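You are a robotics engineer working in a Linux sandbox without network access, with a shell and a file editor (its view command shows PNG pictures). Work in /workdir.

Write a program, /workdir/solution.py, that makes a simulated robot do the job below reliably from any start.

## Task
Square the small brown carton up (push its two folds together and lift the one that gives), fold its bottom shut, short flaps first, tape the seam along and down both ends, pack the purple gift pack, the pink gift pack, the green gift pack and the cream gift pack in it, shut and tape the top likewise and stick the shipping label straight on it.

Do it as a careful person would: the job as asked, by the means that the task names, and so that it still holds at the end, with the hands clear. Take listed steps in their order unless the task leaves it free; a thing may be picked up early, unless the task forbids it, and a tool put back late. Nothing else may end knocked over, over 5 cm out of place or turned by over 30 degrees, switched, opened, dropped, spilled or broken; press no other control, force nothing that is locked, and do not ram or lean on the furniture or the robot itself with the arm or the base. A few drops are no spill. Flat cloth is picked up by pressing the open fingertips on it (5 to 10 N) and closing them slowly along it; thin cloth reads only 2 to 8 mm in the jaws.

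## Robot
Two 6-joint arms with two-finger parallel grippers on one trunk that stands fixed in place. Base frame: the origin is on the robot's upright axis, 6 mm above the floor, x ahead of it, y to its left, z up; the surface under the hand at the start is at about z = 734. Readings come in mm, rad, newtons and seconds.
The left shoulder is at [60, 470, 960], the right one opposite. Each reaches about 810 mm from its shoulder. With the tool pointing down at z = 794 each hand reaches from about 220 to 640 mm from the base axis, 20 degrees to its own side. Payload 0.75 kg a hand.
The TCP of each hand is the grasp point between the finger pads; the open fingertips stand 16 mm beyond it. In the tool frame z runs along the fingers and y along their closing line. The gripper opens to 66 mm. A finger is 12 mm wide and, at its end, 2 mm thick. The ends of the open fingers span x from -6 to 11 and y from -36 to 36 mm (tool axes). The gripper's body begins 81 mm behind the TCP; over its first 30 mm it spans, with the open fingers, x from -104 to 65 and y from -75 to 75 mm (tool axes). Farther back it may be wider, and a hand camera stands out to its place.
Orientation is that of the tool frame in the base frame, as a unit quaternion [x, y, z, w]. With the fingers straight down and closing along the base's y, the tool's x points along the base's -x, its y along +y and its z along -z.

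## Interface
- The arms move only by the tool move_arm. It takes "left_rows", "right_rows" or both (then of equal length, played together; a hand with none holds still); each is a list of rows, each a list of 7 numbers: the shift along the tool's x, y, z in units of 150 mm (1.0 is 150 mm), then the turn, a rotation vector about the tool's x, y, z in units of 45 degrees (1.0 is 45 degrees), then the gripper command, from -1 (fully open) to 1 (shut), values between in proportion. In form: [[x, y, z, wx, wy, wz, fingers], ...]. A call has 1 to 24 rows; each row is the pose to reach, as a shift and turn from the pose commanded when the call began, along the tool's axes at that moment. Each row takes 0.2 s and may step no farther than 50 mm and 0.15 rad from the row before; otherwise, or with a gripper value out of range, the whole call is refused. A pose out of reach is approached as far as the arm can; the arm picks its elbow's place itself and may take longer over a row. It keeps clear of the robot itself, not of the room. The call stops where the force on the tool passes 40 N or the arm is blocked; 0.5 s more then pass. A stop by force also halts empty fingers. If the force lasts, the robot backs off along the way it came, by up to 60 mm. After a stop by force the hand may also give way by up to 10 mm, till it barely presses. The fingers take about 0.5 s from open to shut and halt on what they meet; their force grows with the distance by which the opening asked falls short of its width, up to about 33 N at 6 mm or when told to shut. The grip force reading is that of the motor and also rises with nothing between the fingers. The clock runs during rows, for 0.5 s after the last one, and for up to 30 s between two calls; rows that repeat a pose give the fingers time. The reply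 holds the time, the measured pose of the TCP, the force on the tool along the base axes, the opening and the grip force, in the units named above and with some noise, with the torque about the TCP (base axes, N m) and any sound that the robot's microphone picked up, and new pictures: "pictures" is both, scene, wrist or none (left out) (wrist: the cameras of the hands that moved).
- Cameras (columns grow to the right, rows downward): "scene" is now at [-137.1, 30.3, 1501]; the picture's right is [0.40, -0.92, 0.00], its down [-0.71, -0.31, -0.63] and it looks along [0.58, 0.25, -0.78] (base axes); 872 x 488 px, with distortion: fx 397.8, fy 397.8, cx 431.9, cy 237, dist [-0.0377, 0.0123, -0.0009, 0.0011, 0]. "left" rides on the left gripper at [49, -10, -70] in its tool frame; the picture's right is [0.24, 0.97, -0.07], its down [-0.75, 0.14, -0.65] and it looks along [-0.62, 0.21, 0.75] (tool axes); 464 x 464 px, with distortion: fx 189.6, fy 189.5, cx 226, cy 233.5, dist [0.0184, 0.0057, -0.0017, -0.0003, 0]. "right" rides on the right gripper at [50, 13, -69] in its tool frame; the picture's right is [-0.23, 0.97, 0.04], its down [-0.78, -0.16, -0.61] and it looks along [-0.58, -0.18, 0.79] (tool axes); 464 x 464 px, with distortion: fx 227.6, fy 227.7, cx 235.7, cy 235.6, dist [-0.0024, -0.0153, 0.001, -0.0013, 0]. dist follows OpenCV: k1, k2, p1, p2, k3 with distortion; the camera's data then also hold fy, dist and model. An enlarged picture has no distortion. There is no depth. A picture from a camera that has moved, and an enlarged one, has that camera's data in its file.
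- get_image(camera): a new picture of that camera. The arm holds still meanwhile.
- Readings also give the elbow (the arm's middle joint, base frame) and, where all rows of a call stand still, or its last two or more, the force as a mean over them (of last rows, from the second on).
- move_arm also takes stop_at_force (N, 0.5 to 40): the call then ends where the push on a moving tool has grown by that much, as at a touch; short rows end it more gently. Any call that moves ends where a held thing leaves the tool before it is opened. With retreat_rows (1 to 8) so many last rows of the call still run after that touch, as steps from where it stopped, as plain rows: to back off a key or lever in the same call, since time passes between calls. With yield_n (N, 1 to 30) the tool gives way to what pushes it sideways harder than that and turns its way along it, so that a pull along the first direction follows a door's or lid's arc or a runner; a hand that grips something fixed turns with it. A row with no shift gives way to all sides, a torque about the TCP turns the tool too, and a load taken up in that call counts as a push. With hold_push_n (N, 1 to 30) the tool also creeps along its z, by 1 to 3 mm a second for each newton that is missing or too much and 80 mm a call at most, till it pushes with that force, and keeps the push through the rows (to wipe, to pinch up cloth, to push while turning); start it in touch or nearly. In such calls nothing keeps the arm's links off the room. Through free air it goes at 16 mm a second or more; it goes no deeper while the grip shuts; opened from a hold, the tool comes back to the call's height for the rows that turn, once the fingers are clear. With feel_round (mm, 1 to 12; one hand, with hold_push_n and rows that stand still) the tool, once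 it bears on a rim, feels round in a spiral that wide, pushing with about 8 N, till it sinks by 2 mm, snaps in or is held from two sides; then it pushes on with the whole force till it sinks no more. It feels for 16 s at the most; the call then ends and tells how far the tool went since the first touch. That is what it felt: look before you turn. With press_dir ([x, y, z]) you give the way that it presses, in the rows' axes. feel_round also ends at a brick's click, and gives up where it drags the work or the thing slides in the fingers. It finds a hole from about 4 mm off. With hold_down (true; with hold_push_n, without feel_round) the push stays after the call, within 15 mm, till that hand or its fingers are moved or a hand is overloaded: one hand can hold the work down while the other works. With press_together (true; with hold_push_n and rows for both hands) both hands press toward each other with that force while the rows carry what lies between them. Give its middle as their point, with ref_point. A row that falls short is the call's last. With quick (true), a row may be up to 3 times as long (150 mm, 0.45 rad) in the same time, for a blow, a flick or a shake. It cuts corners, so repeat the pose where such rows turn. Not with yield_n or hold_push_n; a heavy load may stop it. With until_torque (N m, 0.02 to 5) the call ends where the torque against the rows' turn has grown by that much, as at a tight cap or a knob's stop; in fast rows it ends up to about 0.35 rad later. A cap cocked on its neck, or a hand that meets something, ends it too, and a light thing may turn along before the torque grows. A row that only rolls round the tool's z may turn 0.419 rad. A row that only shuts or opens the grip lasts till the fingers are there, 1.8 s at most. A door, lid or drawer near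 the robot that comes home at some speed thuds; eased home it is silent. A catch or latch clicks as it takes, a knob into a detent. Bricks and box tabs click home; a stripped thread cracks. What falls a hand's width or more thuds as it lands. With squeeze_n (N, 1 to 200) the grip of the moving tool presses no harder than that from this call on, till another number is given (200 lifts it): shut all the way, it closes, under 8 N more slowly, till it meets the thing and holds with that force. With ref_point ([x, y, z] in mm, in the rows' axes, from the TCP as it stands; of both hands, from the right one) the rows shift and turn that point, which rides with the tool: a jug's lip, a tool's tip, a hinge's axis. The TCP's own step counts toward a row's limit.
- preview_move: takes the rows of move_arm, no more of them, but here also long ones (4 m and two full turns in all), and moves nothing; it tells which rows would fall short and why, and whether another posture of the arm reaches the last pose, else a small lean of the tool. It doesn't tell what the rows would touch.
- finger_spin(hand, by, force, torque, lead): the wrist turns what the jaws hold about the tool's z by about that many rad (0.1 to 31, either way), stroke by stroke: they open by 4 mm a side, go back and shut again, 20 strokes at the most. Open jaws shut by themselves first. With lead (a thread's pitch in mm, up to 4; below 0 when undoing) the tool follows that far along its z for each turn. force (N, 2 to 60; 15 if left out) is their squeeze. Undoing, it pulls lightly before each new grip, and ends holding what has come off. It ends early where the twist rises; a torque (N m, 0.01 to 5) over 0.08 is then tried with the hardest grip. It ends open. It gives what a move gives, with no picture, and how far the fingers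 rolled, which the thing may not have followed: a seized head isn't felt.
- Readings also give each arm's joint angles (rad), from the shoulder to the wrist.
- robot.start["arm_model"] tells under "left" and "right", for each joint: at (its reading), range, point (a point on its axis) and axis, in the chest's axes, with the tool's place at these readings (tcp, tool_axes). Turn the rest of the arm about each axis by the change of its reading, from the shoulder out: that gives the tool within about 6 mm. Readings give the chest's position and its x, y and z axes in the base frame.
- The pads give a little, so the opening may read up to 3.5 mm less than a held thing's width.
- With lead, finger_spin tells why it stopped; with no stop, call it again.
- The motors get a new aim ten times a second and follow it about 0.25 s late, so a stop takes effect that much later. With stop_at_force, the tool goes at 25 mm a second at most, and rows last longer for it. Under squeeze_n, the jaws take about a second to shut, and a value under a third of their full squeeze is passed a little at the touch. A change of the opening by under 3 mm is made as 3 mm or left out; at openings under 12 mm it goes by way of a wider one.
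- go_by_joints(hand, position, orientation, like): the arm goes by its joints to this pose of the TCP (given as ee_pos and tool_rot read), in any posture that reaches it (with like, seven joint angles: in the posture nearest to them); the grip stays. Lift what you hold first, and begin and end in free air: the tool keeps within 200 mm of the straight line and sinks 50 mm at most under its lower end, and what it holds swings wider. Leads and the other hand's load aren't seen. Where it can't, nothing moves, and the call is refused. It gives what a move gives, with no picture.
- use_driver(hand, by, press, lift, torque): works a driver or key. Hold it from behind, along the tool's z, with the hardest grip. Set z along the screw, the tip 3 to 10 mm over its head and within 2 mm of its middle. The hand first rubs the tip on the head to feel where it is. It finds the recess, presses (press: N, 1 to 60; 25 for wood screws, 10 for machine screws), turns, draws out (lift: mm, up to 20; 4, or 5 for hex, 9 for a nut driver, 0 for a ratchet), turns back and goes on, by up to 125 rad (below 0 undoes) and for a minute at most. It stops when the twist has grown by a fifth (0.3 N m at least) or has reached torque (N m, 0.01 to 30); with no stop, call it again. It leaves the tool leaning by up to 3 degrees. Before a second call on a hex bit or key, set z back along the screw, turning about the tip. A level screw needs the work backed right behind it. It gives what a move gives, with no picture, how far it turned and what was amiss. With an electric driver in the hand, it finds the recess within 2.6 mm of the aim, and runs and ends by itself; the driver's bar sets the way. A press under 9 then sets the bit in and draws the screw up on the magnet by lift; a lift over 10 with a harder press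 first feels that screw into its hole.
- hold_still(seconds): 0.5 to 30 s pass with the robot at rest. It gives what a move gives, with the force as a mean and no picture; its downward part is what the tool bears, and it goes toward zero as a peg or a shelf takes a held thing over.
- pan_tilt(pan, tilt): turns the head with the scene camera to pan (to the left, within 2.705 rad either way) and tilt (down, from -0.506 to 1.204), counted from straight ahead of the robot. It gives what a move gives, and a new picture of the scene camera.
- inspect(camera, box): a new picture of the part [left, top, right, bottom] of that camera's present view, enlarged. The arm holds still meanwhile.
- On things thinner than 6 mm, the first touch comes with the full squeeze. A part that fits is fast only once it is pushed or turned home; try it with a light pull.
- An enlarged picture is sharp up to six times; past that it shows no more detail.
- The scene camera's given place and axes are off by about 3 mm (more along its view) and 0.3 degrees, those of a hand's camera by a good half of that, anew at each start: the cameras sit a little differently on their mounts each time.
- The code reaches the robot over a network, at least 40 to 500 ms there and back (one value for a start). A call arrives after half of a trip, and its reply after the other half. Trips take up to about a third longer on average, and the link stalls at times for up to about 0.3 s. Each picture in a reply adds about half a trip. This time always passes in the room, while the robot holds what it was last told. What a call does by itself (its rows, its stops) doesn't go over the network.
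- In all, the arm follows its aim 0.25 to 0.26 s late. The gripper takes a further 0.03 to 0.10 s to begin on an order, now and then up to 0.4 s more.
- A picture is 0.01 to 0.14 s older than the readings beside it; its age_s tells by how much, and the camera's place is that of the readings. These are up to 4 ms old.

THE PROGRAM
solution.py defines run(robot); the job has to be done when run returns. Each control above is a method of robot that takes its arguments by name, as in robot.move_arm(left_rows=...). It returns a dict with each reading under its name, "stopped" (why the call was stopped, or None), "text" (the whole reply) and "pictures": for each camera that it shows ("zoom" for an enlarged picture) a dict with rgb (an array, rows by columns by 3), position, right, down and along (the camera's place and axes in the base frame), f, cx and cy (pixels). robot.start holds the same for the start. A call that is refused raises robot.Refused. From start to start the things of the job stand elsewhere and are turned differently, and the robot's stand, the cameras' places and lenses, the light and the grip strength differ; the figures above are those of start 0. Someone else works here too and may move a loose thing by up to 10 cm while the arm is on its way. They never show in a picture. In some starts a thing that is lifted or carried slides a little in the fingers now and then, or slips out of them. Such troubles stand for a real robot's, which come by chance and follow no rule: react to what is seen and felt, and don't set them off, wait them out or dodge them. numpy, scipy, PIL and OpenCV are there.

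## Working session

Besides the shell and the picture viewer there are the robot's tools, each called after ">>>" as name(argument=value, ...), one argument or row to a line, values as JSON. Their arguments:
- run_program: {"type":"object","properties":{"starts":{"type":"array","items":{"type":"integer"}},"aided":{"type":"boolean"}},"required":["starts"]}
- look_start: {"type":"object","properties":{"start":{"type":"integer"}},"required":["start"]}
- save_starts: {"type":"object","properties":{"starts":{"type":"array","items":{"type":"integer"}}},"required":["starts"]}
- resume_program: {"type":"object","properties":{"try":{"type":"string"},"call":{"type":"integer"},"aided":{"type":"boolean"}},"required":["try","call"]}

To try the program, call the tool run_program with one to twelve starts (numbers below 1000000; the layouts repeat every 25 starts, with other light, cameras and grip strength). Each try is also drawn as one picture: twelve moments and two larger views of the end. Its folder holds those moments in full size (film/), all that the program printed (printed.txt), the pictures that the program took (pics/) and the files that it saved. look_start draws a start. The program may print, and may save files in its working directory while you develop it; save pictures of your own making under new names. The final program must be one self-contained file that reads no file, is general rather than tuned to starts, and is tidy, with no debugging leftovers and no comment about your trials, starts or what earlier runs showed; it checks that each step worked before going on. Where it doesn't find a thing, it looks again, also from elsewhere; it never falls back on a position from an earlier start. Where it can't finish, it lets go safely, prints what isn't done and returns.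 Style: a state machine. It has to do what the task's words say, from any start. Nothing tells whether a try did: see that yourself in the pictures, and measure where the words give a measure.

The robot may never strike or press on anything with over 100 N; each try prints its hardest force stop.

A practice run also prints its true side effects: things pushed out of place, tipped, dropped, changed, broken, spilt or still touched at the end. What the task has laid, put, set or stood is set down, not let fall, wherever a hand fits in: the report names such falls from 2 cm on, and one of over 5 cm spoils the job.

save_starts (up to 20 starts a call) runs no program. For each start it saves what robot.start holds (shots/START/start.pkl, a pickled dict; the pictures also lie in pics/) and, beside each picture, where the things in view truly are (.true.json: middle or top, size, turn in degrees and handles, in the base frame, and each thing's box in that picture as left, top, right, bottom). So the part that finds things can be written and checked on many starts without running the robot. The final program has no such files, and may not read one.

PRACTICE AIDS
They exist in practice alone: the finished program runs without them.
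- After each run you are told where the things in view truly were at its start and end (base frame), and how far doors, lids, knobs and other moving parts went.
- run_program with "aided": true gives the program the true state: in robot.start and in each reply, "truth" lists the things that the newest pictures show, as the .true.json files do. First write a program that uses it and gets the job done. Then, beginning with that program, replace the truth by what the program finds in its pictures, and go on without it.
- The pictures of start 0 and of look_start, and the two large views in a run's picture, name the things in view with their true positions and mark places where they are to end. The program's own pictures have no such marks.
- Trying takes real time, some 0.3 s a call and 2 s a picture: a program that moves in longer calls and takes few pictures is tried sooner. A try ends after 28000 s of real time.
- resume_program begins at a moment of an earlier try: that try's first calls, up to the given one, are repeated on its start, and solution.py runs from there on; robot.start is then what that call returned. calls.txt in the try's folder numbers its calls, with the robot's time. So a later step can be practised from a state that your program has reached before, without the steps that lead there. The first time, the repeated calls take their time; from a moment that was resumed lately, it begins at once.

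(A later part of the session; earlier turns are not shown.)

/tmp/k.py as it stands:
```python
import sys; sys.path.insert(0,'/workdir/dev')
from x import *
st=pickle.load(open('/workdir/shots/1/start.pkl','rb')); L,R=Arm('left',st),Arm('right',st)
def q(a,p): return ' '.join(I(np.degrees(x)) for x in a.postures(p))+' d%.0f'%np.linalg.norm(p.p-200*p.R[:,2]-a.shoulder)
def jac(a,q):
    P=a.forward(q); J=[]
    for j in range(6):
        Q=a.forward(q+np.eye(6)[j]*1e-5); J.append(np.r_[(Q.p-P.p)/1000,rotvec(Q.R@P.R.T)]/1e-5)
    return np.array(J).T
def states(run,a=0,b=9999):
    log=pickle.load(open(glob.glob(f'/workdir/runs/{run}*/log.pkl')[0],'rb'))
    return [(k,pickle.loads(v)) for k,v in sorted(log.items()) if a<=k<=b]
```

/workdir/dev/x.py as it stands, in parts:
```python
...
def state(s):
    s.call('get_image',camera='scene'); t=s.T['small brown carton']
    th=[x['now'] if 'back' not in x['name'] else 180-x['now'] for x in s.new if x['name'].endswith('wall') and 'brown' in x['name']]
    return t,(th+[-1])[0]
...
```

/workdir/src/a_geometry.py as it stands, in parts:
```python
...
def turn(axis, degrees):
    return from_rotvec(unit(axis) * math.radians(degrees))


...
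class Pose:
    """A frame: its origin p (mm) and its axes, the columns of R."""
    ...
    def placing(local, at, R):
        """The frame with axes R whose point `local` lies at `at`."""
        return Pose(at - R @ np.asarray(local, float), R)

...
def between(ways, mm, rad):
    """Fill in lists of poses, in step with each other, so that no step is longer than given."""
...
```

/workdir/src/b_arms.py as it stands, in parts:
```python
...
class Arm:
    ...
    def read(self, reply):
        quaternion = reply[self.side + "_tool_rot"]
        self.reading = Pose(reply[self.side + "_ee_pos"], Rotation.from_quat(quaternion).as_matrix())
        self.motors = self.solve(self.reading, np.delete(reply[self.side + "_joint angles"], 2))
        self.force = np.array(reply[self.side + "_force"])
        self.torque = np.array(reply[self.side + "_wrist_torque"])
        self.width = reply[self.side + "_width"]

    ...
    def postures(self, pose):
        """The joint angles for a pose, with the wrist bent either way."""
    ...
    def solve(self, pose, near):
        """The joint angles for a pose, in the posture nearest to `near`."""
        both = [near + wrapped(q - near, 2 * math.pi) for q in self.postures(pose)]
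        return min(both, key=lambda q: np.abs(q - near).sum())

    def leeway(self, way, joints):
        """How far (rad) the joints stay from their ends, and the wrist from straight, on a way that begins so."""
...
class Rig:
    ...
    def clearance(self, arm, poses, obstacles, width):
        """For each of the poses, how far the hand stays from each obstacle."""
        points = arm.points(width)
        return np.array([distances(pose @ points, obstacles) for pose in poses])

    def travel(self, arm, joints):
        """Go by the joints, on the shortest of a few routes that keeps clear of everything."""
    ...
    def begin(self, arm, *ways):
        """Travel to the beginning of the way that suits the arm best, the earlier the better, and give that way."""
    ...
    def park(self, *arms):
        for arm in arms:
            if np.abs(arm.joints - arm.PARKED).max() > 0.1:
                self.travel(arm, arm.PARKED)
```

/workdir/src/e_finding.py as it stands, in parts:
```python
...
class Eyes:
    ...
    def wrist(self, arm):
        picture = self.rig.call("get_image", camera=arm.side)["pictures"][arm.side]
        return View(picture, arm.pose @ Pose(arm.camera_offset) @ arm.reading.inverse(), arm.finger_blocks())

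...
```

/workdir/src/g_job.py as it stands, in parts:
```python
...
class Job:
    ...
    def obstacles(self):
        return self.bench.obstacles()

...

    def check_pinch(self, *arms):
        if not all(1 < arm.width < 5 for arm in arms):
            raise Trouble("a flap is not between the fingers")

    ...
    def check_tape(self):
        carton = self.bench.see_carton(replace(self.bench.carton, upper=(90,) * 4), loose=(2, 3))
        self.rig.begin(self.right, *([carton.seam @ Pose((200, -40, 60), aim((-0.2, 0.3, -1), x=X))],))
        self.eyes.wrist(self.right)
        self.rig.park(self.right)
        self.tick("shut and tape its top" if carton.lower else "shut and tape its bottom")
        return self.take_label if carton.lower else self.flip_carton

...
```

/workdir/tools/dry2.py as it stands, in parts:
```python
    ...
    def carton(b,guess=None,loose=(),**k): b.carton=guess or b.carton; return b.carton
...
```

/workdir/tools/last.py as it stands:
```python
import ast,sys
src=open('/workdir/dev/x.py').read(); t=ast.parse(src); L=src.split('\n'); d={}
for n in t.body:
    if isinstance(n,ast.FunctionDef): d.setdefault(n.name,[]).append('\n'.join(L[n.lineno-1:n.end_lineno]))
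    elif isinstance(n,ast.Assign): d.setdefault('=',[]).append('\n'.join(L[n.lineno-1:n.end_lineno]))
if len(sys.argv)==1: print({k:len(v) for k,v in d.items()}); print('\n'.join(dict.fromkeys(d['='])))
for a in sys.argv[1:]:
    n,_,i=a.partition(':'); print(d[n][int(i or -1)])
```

```bash
cd /workdir && cat dev/d.py tools/dry2.py dev/h.py tools/k.py tools/o.sh tools/f.sh tools/v.sh
```

```text
"""harness for the real program: logs calls, pictures, fits and pickles the job at each state"""
import sys,time,copyreg,traceback; sys.path.insert(0,'/workdir/dev')
import h
from h import *
class Tap:
    def __init__(s,robot,n=0):
        s.r=robot; s.start=robot.start; s.Refused=robot.Refused; s.n=n; s.T={}; s.new={}; s.job=None; s.full=open('full.txt','w',buffering=1); os.makedirs('my',exist_ok=True); s.peak=0; s.pics=True
    def __reduce__(s): return (int,())
    def __getattr__(s,name):
        def f(**k):
            fr=[x for x in traceback.extract_stack() if x.filename.endswith('g_job.py')]
            r=getattr(s.r,name)(**k); s.n+=1; arms=s.job.rig.arms
            if 'left_ee_pos' in r:
                for a in arms: a.read(r); s.peak=max(s.peak,np.linalg.norm(a.force))
            if r.get('pictures'): s.new={t['name']:t for t in r.get('truth') or []}; s.T.update(s.new)
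            for n,c in r.get('pictures',{}).items() if s.pics else ():
                Image.fromarray(c['rgb']).save(f'my/{s.n:03d}_{n}.png',compress_level=1)
                json.dump({**{a:(b.tolist() if hasattr(b,'tolist') else b) for a,b in c.items() if a!='rgb'},'shift':s.job.eyes.shift.tolist(),'state':s.job.state.__name__,'arms':{a.side:dict(p=a.reading.p.tolist(),R=a.reading.R.tolist(),q=a.joints.tolist(),w=a.width,off=a.camera_offset.tolist()) for a in arms},'truth':s.new},open(f'my/{s.n:03d}_{n}.json','w'))
            print(f"#{s.n} L{fr[-1].lineno if fr else 0} {name}",*[f"{a.side[0]} p{I(a.pose.p)} F{I(a.force)} w{a.width} q{I(np.degrees(a.joints))}" for a in arms if a.side+'_rows' in k or k.get('hand')==a.side],file=s.full)
            if name not in('inspect','get_image'):
                ex=[l[:160] for l in r['text'].split('\n') if not l.startswith(('time_s','left_','right_','chest','head pan','left joints allow','right joints allow','stops so far'))]
                if ex:
                    print('   !!',ex,file=s.full); ex=[l for l in ex if 'as much as was asked' not in l and not re.fullmatch('heard:( rip,?| snap,?)+',l)]
                    if ex: print(f'   #{s.n} L{fr[-1].lineno if fr else 0} !!',*[re.sub(r'\(the readings.*|; the commanded.*|, approached as far as the arm can','',l) for l in ex])
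            if name=='go_by_joints': print(f'   #{s.n} swing')
            return r
        return f
NOTE=[]
def watch(tap):
    def wrap(name,fmt):
        f=getattr(h,name); f=getattr(f,'inner',f)
        def g(*a,**k):
            r=f(*a,**k)
            try: NOTE.append(f'#{tap.n}'+fmt(r,*a))
            except Exception as e: NOTE.append(f'#{tap.n}{name}?{type(e).__name__}')
            return r
        g.inner=f; setattr(h,name,g)
    def near(F):
        c=[(np.linalg.norm(F@o-vec(*t['centre'])),F@o-t['centre']) for n,t in tap.new.items() if 'centre' in t and 'goal' not in n for o in [vec(-37,-10,0) if 'gun' in n else vec(0,0,-t['size'][2]/2) if 'pack' in n else vec(0,0,0)]]
        return I(min(c,key=lambda x:x[0])[1]) if c else ''
    def cart(r,*a):
        o=f'C{r[1]:.2f} '+cstr(r[0])
        if 'small brown carton' in tap.new:
            t=truecarton(tap.new); e=np.abs(np.r_[r[0].frame.p-t.frame.p,2*wrapped(r[0].frame.yaw-t.frame.yaw),r[0].corner-t.corner,(vec(*r[0].upper)-t.upper)*.7])
            o=f'C{r[1]:.2f}'+(I(r[0].upper) if a[3] else '')+(f'th{t.corner:.0f}' if abs(t.corner-90)>4 else '')+(' ERR '+cstr(r[0],t) if e.max()>5 else '')
        return o
    def held(r,views,shape,frame,pivot,*a):
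        d=frame.inverse()@r[0]; o=f'H{r[1]:.2f}{I(d@pivot-pivot)}{I(np.degrees(rotvec(d.R)))}'
        if len(shape)>1 and 'red tape gun' in tap.new: o+='rollerErr'+I(r[0]@Gun.ROLLER-truegun(tap.new['red tape gun'],r[0])@(Gun.ROLLER+(37,10,0)))
        return o+(near(r[0]) if len(shape)==1 else '')
    wrap('find_carton',cart); wrap('find_held',held)
    wrap('slide',lambda r,*a:f'S{r[1]:.2f}'+near(r[0]))
    wrap('find_lying_carton',lambda r,*a:f'Ly{r[2]:.2f} th{r[1]:.0f}'+near(r[0]))
    wrap('calibrate',lambda r,*a:f'cal{r[2]:.2f} '+' '.join(str(np.degrees(z)).replace('  ',' ') for z in r[0].values())+I(r[1]))
    for n in('find_flat_carton','find_pack','find_gun','find_label'): wrap(n,lambda r,*a,n=n:f'{n[5]}{r[0]:.2f}')
def states(run):
    return pickle.load(open(sorted(glob.glob(f'/workdir/runs/{run}*/job.pkl'))[0],'rb'))
def main(resume=None,until=None,hook=None):
    def run(robot):
        sys.stdout=open('out.txt','w',buffering=1); tap=Tap(robot,resume[1] if resume else 0); log={}
        if resume:
            log={k:v for k,v in states(resume[0]).items() if k<=tap.n}; job=pickle.loads(log[tap.n]); job.rig.robot=tap
        else: job=Job(tap)
        tap.job=job; watch(tap)
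        try:
            if hook: hook(job)
            while True:
                w=job.eyes.wide
                if w: job.eyes.wide=copy.copy(w); job.eyes.wide.tones=None
                log[tap.n]=pickle.dumps(job); job.eyes.wide=w; pickle.dump(log,open('job.pkl','wb'))
                if not job.state or job.state.__name__==until or sum(job.failures.values())>getattr(job,'most',6): break
                n,name,t0=tap.n,job.state.__name__,time.process_time(); tap.peak=0; NOTE.clear()
                try: job.step()
                finally: print(f'@{n} {name} F{tap.peak:.0f} {time.process_time()-t0:.0f}s',*NOTE)
            print(f'@{tap.n} END',job.to_do)
        except Exception: print(traceback.format_exc()[-900:])
    return run
"""kinematic dry run of the whole job on saved layouts, with perception replaced by expectations"""
import sys,tempfile; sys.path.insert(0,'/workdir/dev'); from d import *
def dry(start):
    st=pickle.load(open(f'/workdir/shots/{start}/start.pkl','rb')); T={}
    for f in glob.glob(f'/workdir/runs/*_start{start}/my/00*scene.json')[-1:]: T.update(json.load(open(f)).get('truth',{}))
    for j in (0,25,50):
        for f in glob.glob(f'/workdir/shots/{start%25+j}/pics/*.true.json'): T.update({t['name']:t for t in json.load(open(f))['things']})
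    T.setdefault('red tape gun',dict(centre=[450,-420,0],yaw=0)); z=T['small brown carton']['foot_top_z'][0]; out=[]; worst={}
    class Fake:
        Refused=KeyError; start=st; n=0
        def __init__(s): s.a={k:Arm(k,st) for k in('left','right')}
        def rep(s):
            s.n+=1; r=dict(stopped=None,text='time_s',pictures={k:st['pictures'].get(k,st['pictures']['scene']) for k in('scene','zoom','left','right')})
            for k,a in s.a.items(): r.update({k+'_ee_pos':a.command.p,k+'_tool_rot':Rotation.from_matrix(a.command.R).as_quat(),k+'_joint angles':np.insert(a.motors,2,0),k+'_force':[0,30 if k=='left' else -30,19] if job.state.__name__!='open_carton' else [0,9 if k=='left' else -9,5],k+'_width':a.width,k+'_wrist_torque':[0,0,0]})
            return r
        def move_arm(s,**k):
            name=job.state.__name__
            for n,a in s.a.items():
                c=a.command; real=getattr(job,n)
                for row in k.get(n+'_rows',[]):
                    a.command=c@Pose(np.array(row[:3])*150,from_rotvec(np.array(row[3:6])*math.pi/4)); q=a.solve(a.command,a.motors)
                    if min((q-a.LOW).min(),(a.HIGH-q).min())<0 or np.abs(q-a.motors).max()>1.2: worst[name,n[0],'limit']=I(np.degrees(q))
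                    a.motors=q; a.width=max({'stand_carton':8,'take_gun':22,'pack_gift':job.bench.pack_size[1],'square_carton':3,'turn_carton':3,'spread_flaps':3}.get(name,0),33-33*row[6])
                    b=job.bench; obs={'plat':[b.PLATFORM],'pack':b.pack_blocks() if name!='pack_gift' else [],'gun':moved(b.gun,Gun.BULK) if b.gun and 'gun' not in name else [],'feed':moved(b.label,Label.FEEDER) if b.label else [],'carton':b.carton.blocks() if name in('take_gun','put_gun_back','take_label','check_tape') and n=='right' or name=='pack_gift' else []}
                    P=a.command@real.points(a.width)
                    for o,bl in obs.items():
                        d=distances(P,bl).min() if bl else 99
                        if d<8: worst[name,n[0],o]=min(round(d),worst.get((name,n[0],o),99))
                    if 'stop_at_force' in k and (a.command@TIP)[2]<z: r=s.rep(); r['stopped']="in row 5 row's line"; return r
            r=s.rep(); r['text']='heard: rip' if name=='lay_tape' else ''; return r
        def go_by_joints(s,hand,position,orientation,like=None):
            worst[job.state.__name__,hand[0],'swing']=''; a=s.a[hand]; a.command=Pose(position,Rotation.from_quat(orientation).as_matrix()); a.motors=a.solve(a.command,np.delete(like,2)); return s.rep()
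        def __getattr__(s,n): return lambda **k:s.rep()
    Arm.droop=lambda s,q:(np.zeros(6),np.zeros(6))
    def flat(b,measure_table=0): t=T['small brown carton']; b.base=level(*t['centre'][:2],z,t['yaw']+90); b.table=z; b.carton=Carton.lying(b.base,2)
    def lying(b): b.carton=Carton.lying(b.base,20)
    def carton(b,guess=None,loose=(),**k): b.carton=guess or b.carton; return b.carton
    def pack(b,c): t=T[c+' gift pack']; b.packs[c]=level(*t['centre'][:2],z+t['size'][2],t['yaw']); return t['size']
    def gun(b): t=T['red tape gun']; b.gun=level(*t['centre'][:2],z+29,t['yaw'])@Pose((37,10,0))
    def label(b): t=T['shipping label']; b.label=level(*t['centre'],t['yaw']+90)
    Bench.see_flat_carton,Bench.see_lying_carton,Bench.see_carton,Bench.see_pack,Bench.see_gun,Bench.see_label=flat,lying,carton,pack,gun,label
    h.slide=lambda v,s,f,*a:(f,1); h.find_held=lambda v,s,f,*a:(f,1); h.calibrate=lambda *a:({},np.zeros(3),1); h.camera_offset=lambda *a:np.zeros(3)
    exec(os.environ.get('DRY',''),globals(),locals())
    if os.path.exists('/workdir/tools/drymore.py'): exec(open('/workdir/tools/drymore.py').read(),globals(),locals())
    f=Fake(); job=Job(f); job.TRIES=1; job.run()
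    print(start,f.n,*[f'{a}/{b}/{c}:{v}' for (a,b,c),v in worst.items()],flush=True)
for k in sys.argv[1:] or range(12): dry(int(k))
"""development harness: loads src/*.py into one namespace and adds logging and resuming"""
import sys,os,glob,pickle,json
from PIL import Image
for _f in sorted(glob.glob('/workdir/src/*.py')): exec(compile(open(_f).read(),_f,'exec'))
from scipy.optimize import least_squares
from lib import proj,ray,hit,load
np.set_printoptions(precision=1,suppress=True,linewidth=200)
I=lambda x:str(np.round(x).astype(int).tolist()).replace(' ','')
class Dev(Rig):
    def __init__(s,robot,resume=None):
        sys.stdout=open('out.txt','w',buffering=1); os.makedirs('my',exist_ok=True); s.full=open('full.txt','w',buffering=1)
        s.n=0; s.T={}; s.new=[]; s.m={}; s.log={}; s.robot=robot
        if resume:
            s.log=pickle.load(open(glob.glob(f'/workdir/runs/{resume[0]}*/log.pkl')[0],'rb')); s.n=resume[1]
            s.log={k:v for k,v in s.log.items() if k<=s.n}; s.__dict__.update(pickle.loads(s.log[s.n]))
        else: Rig.__init__(s,robot)
        for t in robot.start.get('truth') or []: s.T[t['name']]=t
    def save(s):
        d={k:v for k,v in s.__dict__.items() if k not in('robot','log','full','n')}
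        d['scene']={k:(v if k!='rgb' else np.broadcast_to(np.uint8(0),v.shape)[:,:,:0]) for k,v in s.scene.items()}
        s.log[s.n]=pickle.dumps(d)
    def end(s): s.save(); pickle.dump(s.log,open('log.pkl','wb'))
    def line(s,a):
        return f"{a.side[0]} p{I(a.pose.p)} e{I(a.reading.p-a.command.p)} F{I(a.force)} w{a.width} q{I(np.degrees(a.joints))}"
    def call(s,name,**k):
        s.save(); r=Rig.call(s,name,**k); s.n+=1; s.heard=getattr(s,'heard',[])+[w for l in re.findall('heard: (.*)',r['text']) for w in l.split(', ')]
        for n,c in r.get('pictures',{}).items():
            Image.fromarray(c['rgb']).save(f'my/{s.n:03d}_{n}.png',compress_level=1)
            json.dump({**{a:(b.tolist() if hasattr(b,'tolist') else b) for a,b in c.items() if a!='rgb'},'arms':{a.side:dict(p=a.reading.p.tolist(),R=a.reading.R.tolist(),q=a.joints.tolist(),w=a.width) for a in s.arms.values()},'truth':{t['name']:t for t in r.get('truth') or []}},open(f'my/{s.n:03d}_{n}.json','w'))
        if r.get('pictures'): s.new=r.get('truth') or []
        for t in s.new: s.T[t['name']]=t
        print(f"#{s.n} t={r.get('time_s')} {name}",*[s.line(a) for a in s.arms.values() if a.side+'_rows' in k or k.get('hand')==a.side],file=s.full)
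        if name not in('inspect','get_image'):
            ex=[l[:200] for l in r['text'].split('\n') if not l.startswith(('time_s','left_','right_','chest','head pan','left joints allow','right joints allow','stops so far'))]
            if ex:
                print('   !!',ex,file=s.full)
                if not('stop_at_force' in k and len(ex)==1): print(f'#{s.n}   !!',ex)
        return r
    def show(s,tag='',*arms): print(f'#{s.n} {tag}',' | '.join(s.line(a) for a in arms or s.arms.values()))
    def snap(s,P,half=200,key='carton'):
        c=s.scene; u=proj(c,P); h=half*c['f']/np.linalg.norm(np.asarray(P)-c['position']); H,W=c['rgb'].shape[:2]
        z=s.call('inspect',camera='scene',box=[max(0,int(u[0]-h)),max(0,int(u[1]-h)),min(W-1,int(u[0]+h)),min(H-1,int(u[1]+h))])['pictures']['zoom']
        s.truth(key); return z
    def pic(s,camera): return s.call('get_image',camera=camera)['pictures'][camera]
    def truth(s,key='carton'):
        o=[]
        for t in s.new:
            if any(k in t['name'] for k in key.split('|')) and 'leaflet' not in t['name']:
                n=t['name'].replace('small brown carton','').strip()
                if 'now' in t: o.append(f"{''.join(w[0] for w in n.split())}={t['now']:.0f}")
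                elif n!='inside': o.insert(0,f"[{n} {I(t.get('centre',t.get('top')))} yaw {t.get('yaw')} tilt {t.get('tilt')}]")
        if o: print(f'#{s.n} TRUTH',' '.join(sorted(o)))
def dev(f,resume=None):
    def run(robot):
        s=Dev(robot,resume)
        try: f(s)
        except Exception:
            import traceback; print(traceback.format_exc()[-1500:])
        s.end()
    return run
def corners(s):
    """upright, bottom up: folds A,B,C,D at wall mid height, from the truth"""
    t=s.T['small brown carton']; c=vec(*t['centre']); u=-turn(Z,t['yaw'])@X; n=np.cross(u,Z)
    th=[t['now'] if 'back' not in t['name'] else 180-t['now'] for t in s.new if t['name'].endswith('wall')][0]
    e=170*(-u*cos(th)+n*sin(th)); A=c+120*u; B=c-120*u
    return A,B,B+e,A+e,th
def draw(view,blocks,rgb,col=(0,255,0),sc=1):
    im=rgb if rgb.shape[1]!=view.size[0] else cv2.resize(rgb,None,fx=sc,fy=sc)
    o=Outline(view,blocks,12.)
    for a,b in (view.pixels(o.of(blocks))+.5)*sc-.5:
        b=(a+b)/2; cv2.line(im,tuple(int(v*16) for v in a),tuple(int(v*16) for v in b),col,1,cv2.LINE_AA,4)
    return im
def tile(ims,cols,path='/workdir/v/a.png',sc=1):
    h=max(i.shape[0] for i in ims); w=max(i.shape[1] for i in ims); o=np.zeros((h*((len(ims)-1)//cols+1),w*cols,3),np.uint8)
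    for k,i in enumerate(ims): o[k//cols*h:k//cols*h+i.shape[0],k%cols*w:k%cols*w+i.shape[1]]=i
    Image.fromarray(cv2.resize(o,None,fx=sc,fy=sc,interpolation=cv2.INTER_AREA)).save(path)
def truegun(t,near=None):
    c=vec(*t['centre']); h=vec(*t['handles'][0]); best=None
    for R0 in ([near.R] if near else [turn(Z,t['yaw'])@turn(Y,a)@turn(X,t['tilt']) for a in(0,30,60)]):
        def res(v):
            R=from_rotvec(v)@R0; return np.r_[R@vec(-94,-18,-1)+c-h,wrapped(heading(R[:,0])-t['yaw'])*np.hypot(*R[:2,0])*2,(math.degrees(math.acos(np.clip(R[2,2],-1,1)))-t['tilt'])*2]
        r=least_squares(res,np.full(3,1e-3))
        if best is None or r.cost<best[0]: best=r.cost,Pose(c,from_rotvec(r.x)@R0)
    return best[1]
def loadpic(p):
    d=json.load(open(p[:-4]+'.json')); d['rgb']=np.array(Image.open(p).convert('RGB')); return d
def pview(p,arm=None):
    c=loadpic(p); v=View(c)
    if arm is not None:
        A=c['arms'][arm.side]; v.frame=arm.forward(np.array(A['q']))@Pose(A['p'],A['R']).inverse()@v.frame
    return v,c['rgb']
def rect(v,rgb,F,a,b,sc=2):
    u,w=np.meshgrid(np.arange(*a,1/sc),np.arange(*b,1/sc)); return v.at(v.pixels(F@np.stack([u,w,0*u],-1)),rgb).copy()

def truecarton(T,guess=None):
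    """standing carton from a truth dict"""
    t=T['small brown carton']; now={n.replace('small brown carton ',''):x['now'] for n,x in T.items() if 'now' in x and 'brown carton ' in n}
    up=t['centre'][2]<835; y=turn(Z,t['yaw'])@X*(1 if up else -1); V=np.cross(y,Z)
    th=([v if 'back' not in n else 180-v for n,v in now.items() if n.endswith('wall')]+[88])[0]; th=180-th if up else th
    sides=('right','left','front','back') if up else Carton.SIDES
    return Carton(Pose(vec(*t['centre'])+85*(V*sin(th)-y*cos(th))+1.75*V,aim(Z,y=y)),th,tuple(now.get(f"{k} {'top' if up else 'bottom'} flap",90) for k in sides),90*up)
def cstr(c,ref=None):
    if ref is None: return f'{I(c.frame.p)} yaw{c.frame.yaw:.1f} th{c.corner:.1f} {I(c.upper)}'
    return f'{I(c.frame.p-ref.frame.p)} yaw{wrapped(c.frame.yaw-ref.frame.yaw):.1f} th{c.corner-ref.corner:.1f} {I(vec(*c.upper)-ref.upper)}'
import sys; sys.path.insert(0,'/workdir/dev')
from h import *
st=pickle.load(open('/workdir/shots/1/start.pkl','rb')); L,R=Arm('left',st),Arm('right',st)
def q(a,p): return ' '.join(I(np.degrees(x)) for x in a.postures(p))+' d%.0f'%np.linalg.norm(p.p-200*p.R[:,2]-a.shoulder)
def jac(a,q):
    P=a.forward(q); J=[]
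    for j in range(6):
        Q=a.forward(q+np.eye(6)[j]*1e-5); J.append(np.r_[(Q.p-P.p)/1000,rotvec(Q.R@P.R.T)]/1e-5)
    return np.array(J).T
def states(run,a=0,b=9999):
    log=pickle.load(open(glob.glob(f'/workdir/runs/{run}*/log.pkl')[0],'rb'))
    return [(k,pickle.loads(v)) for k,v in sorted(log.items()) if a<=k<=b]
#!/bin/bash
cd /workdir; R=${R:-$(ls -d runs/*_start* | tail -1)}
if [ "$1" = q ]; then cat $R/out.txt; else sed 's/ q\[[^]]*\]//g' $R/out.txt; fi | sed 's/ [a-z][bt]f=-\?[0-3]\b//g' | sed "s/ [bl]w=[0-9]*//g"
#!/bin/bash
# f.sh from to : calls of the newest run
cd /workdir; R=${R:-$(ls -d runs/*_start* | tail -1)}
awk -v a=$1 -v b=$2 '/^#/{n=substr($1,2)+0} n>=a&&n<=b' $R/full.txt | grep -v -E 'inspect|get_image' | sed 's/ q\[[^]]*\]//g;s/ move_arm//;s/ t=[0-9.]*//;s/ w6[0-9.]*//g;s/(the readings.*//' | cut -c1-150
#!/bin/bash
# v.sh cols scale [glob...]  montage of the newest run's own pictures
cd /workdir; R=${R:-$(ls -d runs/*_start* | tail -1)}; c=$1; sc=$2; shift; shift
if [ $# = 0 ]; then f=$(ls $R/my/*.png); else f=""; for a in "$@"; do f="$f $(ls $R/my/$a*.png)"; done; fi
rm -f v/a.png; python3 tools/mont.py v/a.png $c $sc $f
```

```bash
cd /workdir; ls; ls tools dev
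```

```text
dev
old
pics
runs
shots
solution.py
src
start0
tools
v
dev:
__pycache__
an1.py
an2.py
an3.py
d.py
h.py
lib.py
x.py

tools:
cartons.py
dry.py
dry2.py
f.sh
finders.py
j.py
k.py
last.py
lay.py
mont.py
o.sh
truepose.py
v.sh
```

```bash
cd /workdir && python3 - <<'E'
import re
p='src/g_job.py'; s=open(p).read()
s=s.replace("""        self.rig.begin(self.right, *([carton.seam @ Pose((200, -40, 60), aim((-0.2, 0.3, -1), x=X))],))
        self.eyes.wrist(self.right)
        self.rig.park(self.right)
""","""        self.look(self.right, carton.seam @ (235, -30, 90), carton.seam @ (123, 0, -25))
        self.rig.park(self.right)
""")
s=s.replace("""    def check_pinch(self""","""    def look(self, arm, camera, target):
        \"\"\"A view of a target by a hand's camera, from a given place.\"\"\"
        poses = [Pose.placing((50, 0, -70), camera, aim(target - camera, x=Z) @ turn(Z, roll) @ turn(Y, 25)) for roll in range(0, 360, 30)]
        room = self.rig.clearance(arm, poses, self.obstacles(), arm.width).min(1)
        self.rig.begin(arm, *([pose] for pose, free in zip(poses, room) if free > 25))
        return self.eyes.wrist(arm)

    def check_pinch(self""")
open(p,'w').write(s)
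p='tools/dry2.py'; s=open(p).read()
s=s.replace("job.state.__name__","getattr(job.state,'__name__','')")
open(p,'w').write(s)
p='dev/d.py'; s=open(p).read()
s=s.replace("'state':s.job.state.__name__","'state':getattr(s.job.state,'__name__','')")
open(p,'w').write(s)
E
(python3 tools/dry2.py 0 1 2 3 4 5 > /tmp/d1.txt 2>&1 & python3 tools/dry2.py 6 7 8 9 10 11 > /tmp/d2.txt 2>&1; wait); cat /tmp/d1.txt /tmp/d2.txt
```

```text
spread_flaps: the right hand does not reach there
Not done: pack the purple gift pack; pack the pink gift pack; pack the green gift pack; pack the cream gift pack; shut and tape its top; stick the label on.
0 180 open_carton/l/pack:-8 open_carton/r/gun:3 stand_carton/r/gun:-1 take_gun/r/carton:5 put_gun_back/r/carton:5 flip_carton/r/gun:-6
spread_flaps: the right hand does not reach there
Not done: pack the purple gift pack; pack the pink gift pack; pack the green gift pack; pack the cream gift pack; shut and tape its top; stick the label on.
1 180
stand_carton: the right hand does not reach there
Not done: square the carton up; shut and tape its bottom; pack the purple gift pack; pack the pink gift pack; pack the green gift pack; pack the cream gift pack; shut and tape its top; stick the label on.
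2 77 open_carton/l/pack:6
square_carton: the left hand does not reach there
Not done: square the carton up; shut and tape its bottom; pack the purple gift pack; pack the pink gift pack; pack the green gift pack; pack the cream gift pack; shut and tape its top; stick the label on.
3 87
spread_flaps: the right hand does not reach there
Not done: pack the purple gift pack; pack the pink gift pack; pack the green gift pack; pack the cream gift pack; shut and tape its top; stick the label on.
4 177 open_carton/r/gun:-18 stand_carton/r/gun:-17 flip_carton/l/pack:-7 flip_carton/r/gun:-5
spread_flaps: the right hand does not reach there
Not done: pack the purple gift pack; pack the pink gift pack; pack the green gift pack; pack the cream gift pack; shut and tape its top; stick the label on.
5 182
spread_flaps: the right hand does not reach there
Not done: pack the purple gift pack; pack the pink gift pack; pack the green gift pack; pack the cream gift pack; shut and tape its top; stick the label on.
6 177 stand_carton/r/gun:7
spread_flaps: the right hand does not reach there
Not done: pack the purple gift pack; pack the pink gift pack; pack the green gift pack; pack the cream gift pack; shut and tape its top; stick the label on.
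7 179 stand_carton/r/gun:6 flip_carton/r/gun:0
spread_flaps: the right hand does not reach there
Not done: pack the purple gift pack; pack the pink gift pack; pack the green gift pack; pack the cream gift pack; shut and tape its top; stick the label on.
8 179
spread_flaps: the right hand does not reach there
Not done: pack the purple gift pack; pack the pink gift pack; pack the green gift pack; pack the cream gift pack; shut and tape its top; stick the label on.
9 180
spread_flaps: the right hand does not reach there
Not done: pack the purple gift pack; pack the pink gift pack; pack the green gift pack; pack the cream gift pack; shut and tape its top; stick the label on.
10 182 open_carton/r/gun:-21 stand_carton/r/gun:-16
square_carton: the right hand does not reach there
Not done: square the carton up; shut and tape its bottom; pack the purple gift pack; pack the pink gift pack; pack the green gift pack; pack the cream gift pack; shut and tape its top; stick the label on.
11 87 open_carton/r/feed:2 open_carton/r/limit:[43,67,11,16,97,17] stand_carton/r/limit:[16,75,11,70,104,89]
```

```bash
cd /workdir && cat > tools/drymore.py <<'E'
if not hasattr(Rig,'begin0'):
    Rig.begin0=Rig.begin
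    def _b(s,arm,*ways):
        try: return s.begin0(arm,*ways)
        except Trouble:
            o=[]
            for way in ways:
                for q in arm.postures(way[0]):
                    tr=[q]
                    for p in between({arm:way},40.,.15)[arm]: tr.append(arm.solve(p,tr[-1]))
                    o.append((arm.leeway(way,q),way,q,np.degrees(tr)))
            l,way,q,tr=max(o,key=lambda x:x[0])
            print('  NOREACH',traceback.extract_stack()[-2].name,arm.side,f'{l:.2f}',I(tr.min(0)),I(tr.max(0)),'d',I([np.linalg.norm(p@(0,0,-200)-arm.shoulder) for p in way]))
            s.travel(arm,q); return way
    Rig.begin=_b
E
cat > tools/dryall.sh <<'E'
#!/bin/bash
cd /workdir; export OMP_NUM_THREADS=1 OPENBLAS_NUM_THREADS=1
(python3 tools/dry2.py 0 1 2 3 4 5 > /tmp/d1.txt 2>&1 & python3 tools/dry2.py 6 7 8 9 10 11 > /tmp/d2.txt 2>&1; wait); cat /tmp/d1.txt /tmp/d2.txt
E
chmod +x tools/dryall.sh; time tools/dryall.sh | awk '!/NOREACH/ || !seen[$2 $3]++ || /stand|square|pack|label/'; cat tools/lay.py | head -30
```

```text
  NOREACH spread_flaps right -0.34 [48,-3,73,0,11,-81] [53,27,142,158,84,76] d [520,493,425,356,295,254,297,366,354]
0 323 open_carton/l/pack:-8 open_carton/r/gun:3 stand_carton/r/gun:-1 take_gun/r/carton:5 put_gun_back/r/carton:5 flip_carton/r/gun:-6 pack_gift/l/carton:1 lay_tape/r/plat:-15 take_label/r/carton:0
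1 329 spread_flaps/r/limit:[50,18,98,-176,-52,73] pack_gift/l/carton:1 lay_tape/r/plat:-14
  NOREACH stand_carton right -0.03 [36,16,124,121,35,-99] [53,33,145,176,48,32] d [238,310,316,316,308,310,321,336,336]
  NOREACH square_carton right -0.02 [48,23,11,0,85,6] [56,52,72,0,117,134] d [613,594,559,528,526,529,522]
2 328 open_carton/l/pack:6 stand_carton/r/limit:[52,25,129,175,45,-91] square_carton/r/limit:[56,53,11,0,116,134] flip_carton/r/gun:-2 spread_flaps/r/limit:[50,18,99,-176,-51,73] pack_gift/l/carton:1 lay_tape/r/plat:-18 take_label/r/carton:0
  NOREACH square_carton left -0.02 [45,22,11,0,87,-31] [46,50,70,0,118,87] d [612,593,565,534,527,534,528]
3 329 square_carton/l/limit:[46,50,11,0,118,-31] spread_flaps/r/limit:[50,17,98,-176,-52,73] pack_gift/l/carton:1 lay_tape/r/plat:-12
  NOREACH take_label right -0.07 [22,-6,111,-49,4,-76] [24,27,121,-10,26,-38] d [367,392,364,352]
4 324 open_carton/r/gun:-18 stand_carton/r/gun:-17 flip_carton/l/pack:-7 flip_carton/r/gun:-5 spread_flaps/r/limit:[50,17,98,-176,-53,73] pack_gift/l/carton:1 lay_tape/r/plat:-12
5 330 spread_flaps/r/limit:[50,17,97,-176,-53,73] pack_gift/l/carton:1 lay_tape/r/plat:-12
6 320 stand_carton/r/gun:7 pack_gift/l/carton:-1 lay_tape/r/plat:-12
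7 326 stand_carton/r/gun:6 flip_carton/r/gun:0 spread_flaps/r/limit:[50,17,98,-176,-52,73] pack_gift/l/carton:1 lay_tape/r/plat:-13 take_label/r/carton:3
8 322 pack_gift/l/carton:1 lay_tape/r/plat:-19 stick_label/r/plat:8
9 328 spread_flaps/r/limit:[50,16,97,-176,-54,73] pack_gift/l/carton:1 lay_tape/r/plat:-9 take_label/r/carton:-1
10 330 open_carton/r/gun:-21 stand_carton/r/gun:-16 spread_flaps/r/limit:[50,17,98,-176,-53,73] pack_gift/l/carton:1 lay_tape/r/plat:-12
  NOREACH square_carton right -0.02 [48,22,11,0,87,6] [49,56,70,0,116,85] d [674,656,592,535,533,535,529]
11 324 open_carton/r/feed:2 open_carton/r/limit:[43,67,11,16,97,17] stand_carton/r/limit:[16,75,11,70,104,89] square_carton/r/limit:[49,55,11,0,114,71] flip_carton/r/gun:0 spread_flaps/r/limit:[50,17,97,-176,-53,73] pack_gift/l/carton:1 lay_tape/r/plat:-12 take_label/r/carton:-2
exec(open('/workdir/tools/k.py').read())
ims=[]
for k in range(12):
    c=pickle.load(open(f'/workdir/shots/{k}/start.pkl','rb'))['pictures']['scene']; T={t['name']:t for t in json.load(open(f'/workdir/shots/{k}/pics/000_scene.true.json'))['things']}
    for j in (25,50):
        if os.path.exists(f'shots/{k+j}'):
            for cam in('scene','right'): T={**{t['name']:t for t in json.load(open(f'/workdir/shots/{k+j}/pics/000_{cam}.true.json'))['things']},**T}
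    print(k,*[n[:3]+I(t['centre'][:2]+[t['yaw']]) for n,t in T.items() if n in('small brown carton','red tape gun','shipping label')])
    v=View(c); z=T['small brown carton']['centre'][2]-1.5; sc=.42
    ys,xs=np.meshgrid(np.arange(580,-560,-1/sc),np.arange(800,120,-1/sc)); im=v.at(v.pixels(np.stack([xs,ys,0*xs+z],-1)),c['rgb']).copy()
    px=lambda P:np.array([[(580-p[1])*sc,(800-p[0])*sc] for p in P]).astype(np.int32)
    box=lambda F,a,b,col:cv2.polylines(im,[px(F@[(a,b,0),(a,-b,0),(-a,-b,0),(-a,b,0)])],True,col,1)
    S=level(395,-25,0,-25); box(S,124,89,(0,255,255)); [box(S@Pose((0,k*198,0)),35,13,(0,255,0)) for k in(1,-1)]
    box(level(370,15,0,-25),124,130,(255,255,255)); box(level(380,10,0,0),89,177,(0,0,255))
    if 'red tape gun' in T:
        t=T['red tape gun']; K=level(*t['centre'],t['yaw']); cv2.circle(im,tuple(map(int,px([K@(37,10,0)])[0])),int(53*sc),(255,0,255)); cv2.polylines(im,[px(K@[(-150,-19,0),(0,-19,0),(150,-49,0)])],False,(255,0,255),2)
    if 'shipping label' in T: t=T['shipping label']; box(level(*t['centre'],t['yaw']+90)@Pose((25,0,0)),59,60,(255,255,0))
    cv2.putText(im,str(k),(3,14),0,.5,(255,255,0)); ims.append(im)
tile(ims,4)
real	0m27.341s
user	0m53.235s
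sys	0m0.236s
```

```bash
cd /workdir && python3 tools/lay.py; python3 tools/last.py spread
```

```text
0 sma[398,157,-92] shi[625,-158,-92] red[396,-294,60]
1 sma[378,60,-99] shi[672,-265,-93] red[443,-438,4]
2 sma[434,166,-103] shi[634,-121,-81] red[402,-305,57]
3 sma[440,53,-102] shi[712,-182,-95] red[481,-341,18]
4 sma[349,58,-74] shi[596,-272,-73] red[354,-353,61]
5 sma[456,94,-96] shi[675,-242,-112]
6 sma[354,74,-92] shi[582,-240,-92] red[370,-389,68]
7 sma[364,170,-86] shi[624,-118,-86] red[421,-283,30]
8 sma[396,60,-76] shi[670,-206,-91]
9 sma[338,129,-91] shi[648,-127,-83] red[435,-340,10]
10 sma[459,102,-90] shi[648,-204,-91] red[430,-260,-1]
11 sma[387,170,-61] shi[622,-161,-95] red[392,-271,-13]
def spread(s,deg=65,to=(385,-15),yaw=-25):
    L,R=s.left,s.right; F,th=frame(s); sides={L:'back',R:'front'}; W={}; F1=level(*to,F.p[2],90+yaw)
    def P(F,a,ph,r,sg): return Carton.hinge(F,sides[a],th)@Pose(R=turn(X,ph))@pinch(Pose(),0,r,-20 if a is L else 0,sg)
    for a in sides: W[a]=s.begin(a,*[[P(F,a,0,125,sg),P(F,a,0,50,sg)]+[P(F.toward(F1,k/4),a,deg*k/4,50,sg) for k in(1,2,3,4)]+[P(F1,a,deg*k/4,r,sg) for k,r in((3,50),(2,50),(2,125))] for sg in(1,-1)])
    s.move({a:W[a][1] for a in W},grip=G(45),mm=15); s.move({a:W[a][1] for a in W},grip=SHUT); s.fingers(R,SHUT)
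    s.move({a:W[a][2:8] for a in W},mm=6); s.move({a:W[a][7] for a in W},grip=OPEN); s.move({a:W[a][8] for a in W},mm=15); s.move({R:R.pose.shifted(-Y*200+Z*60)}); s.snap(F.p+Z*50)
```

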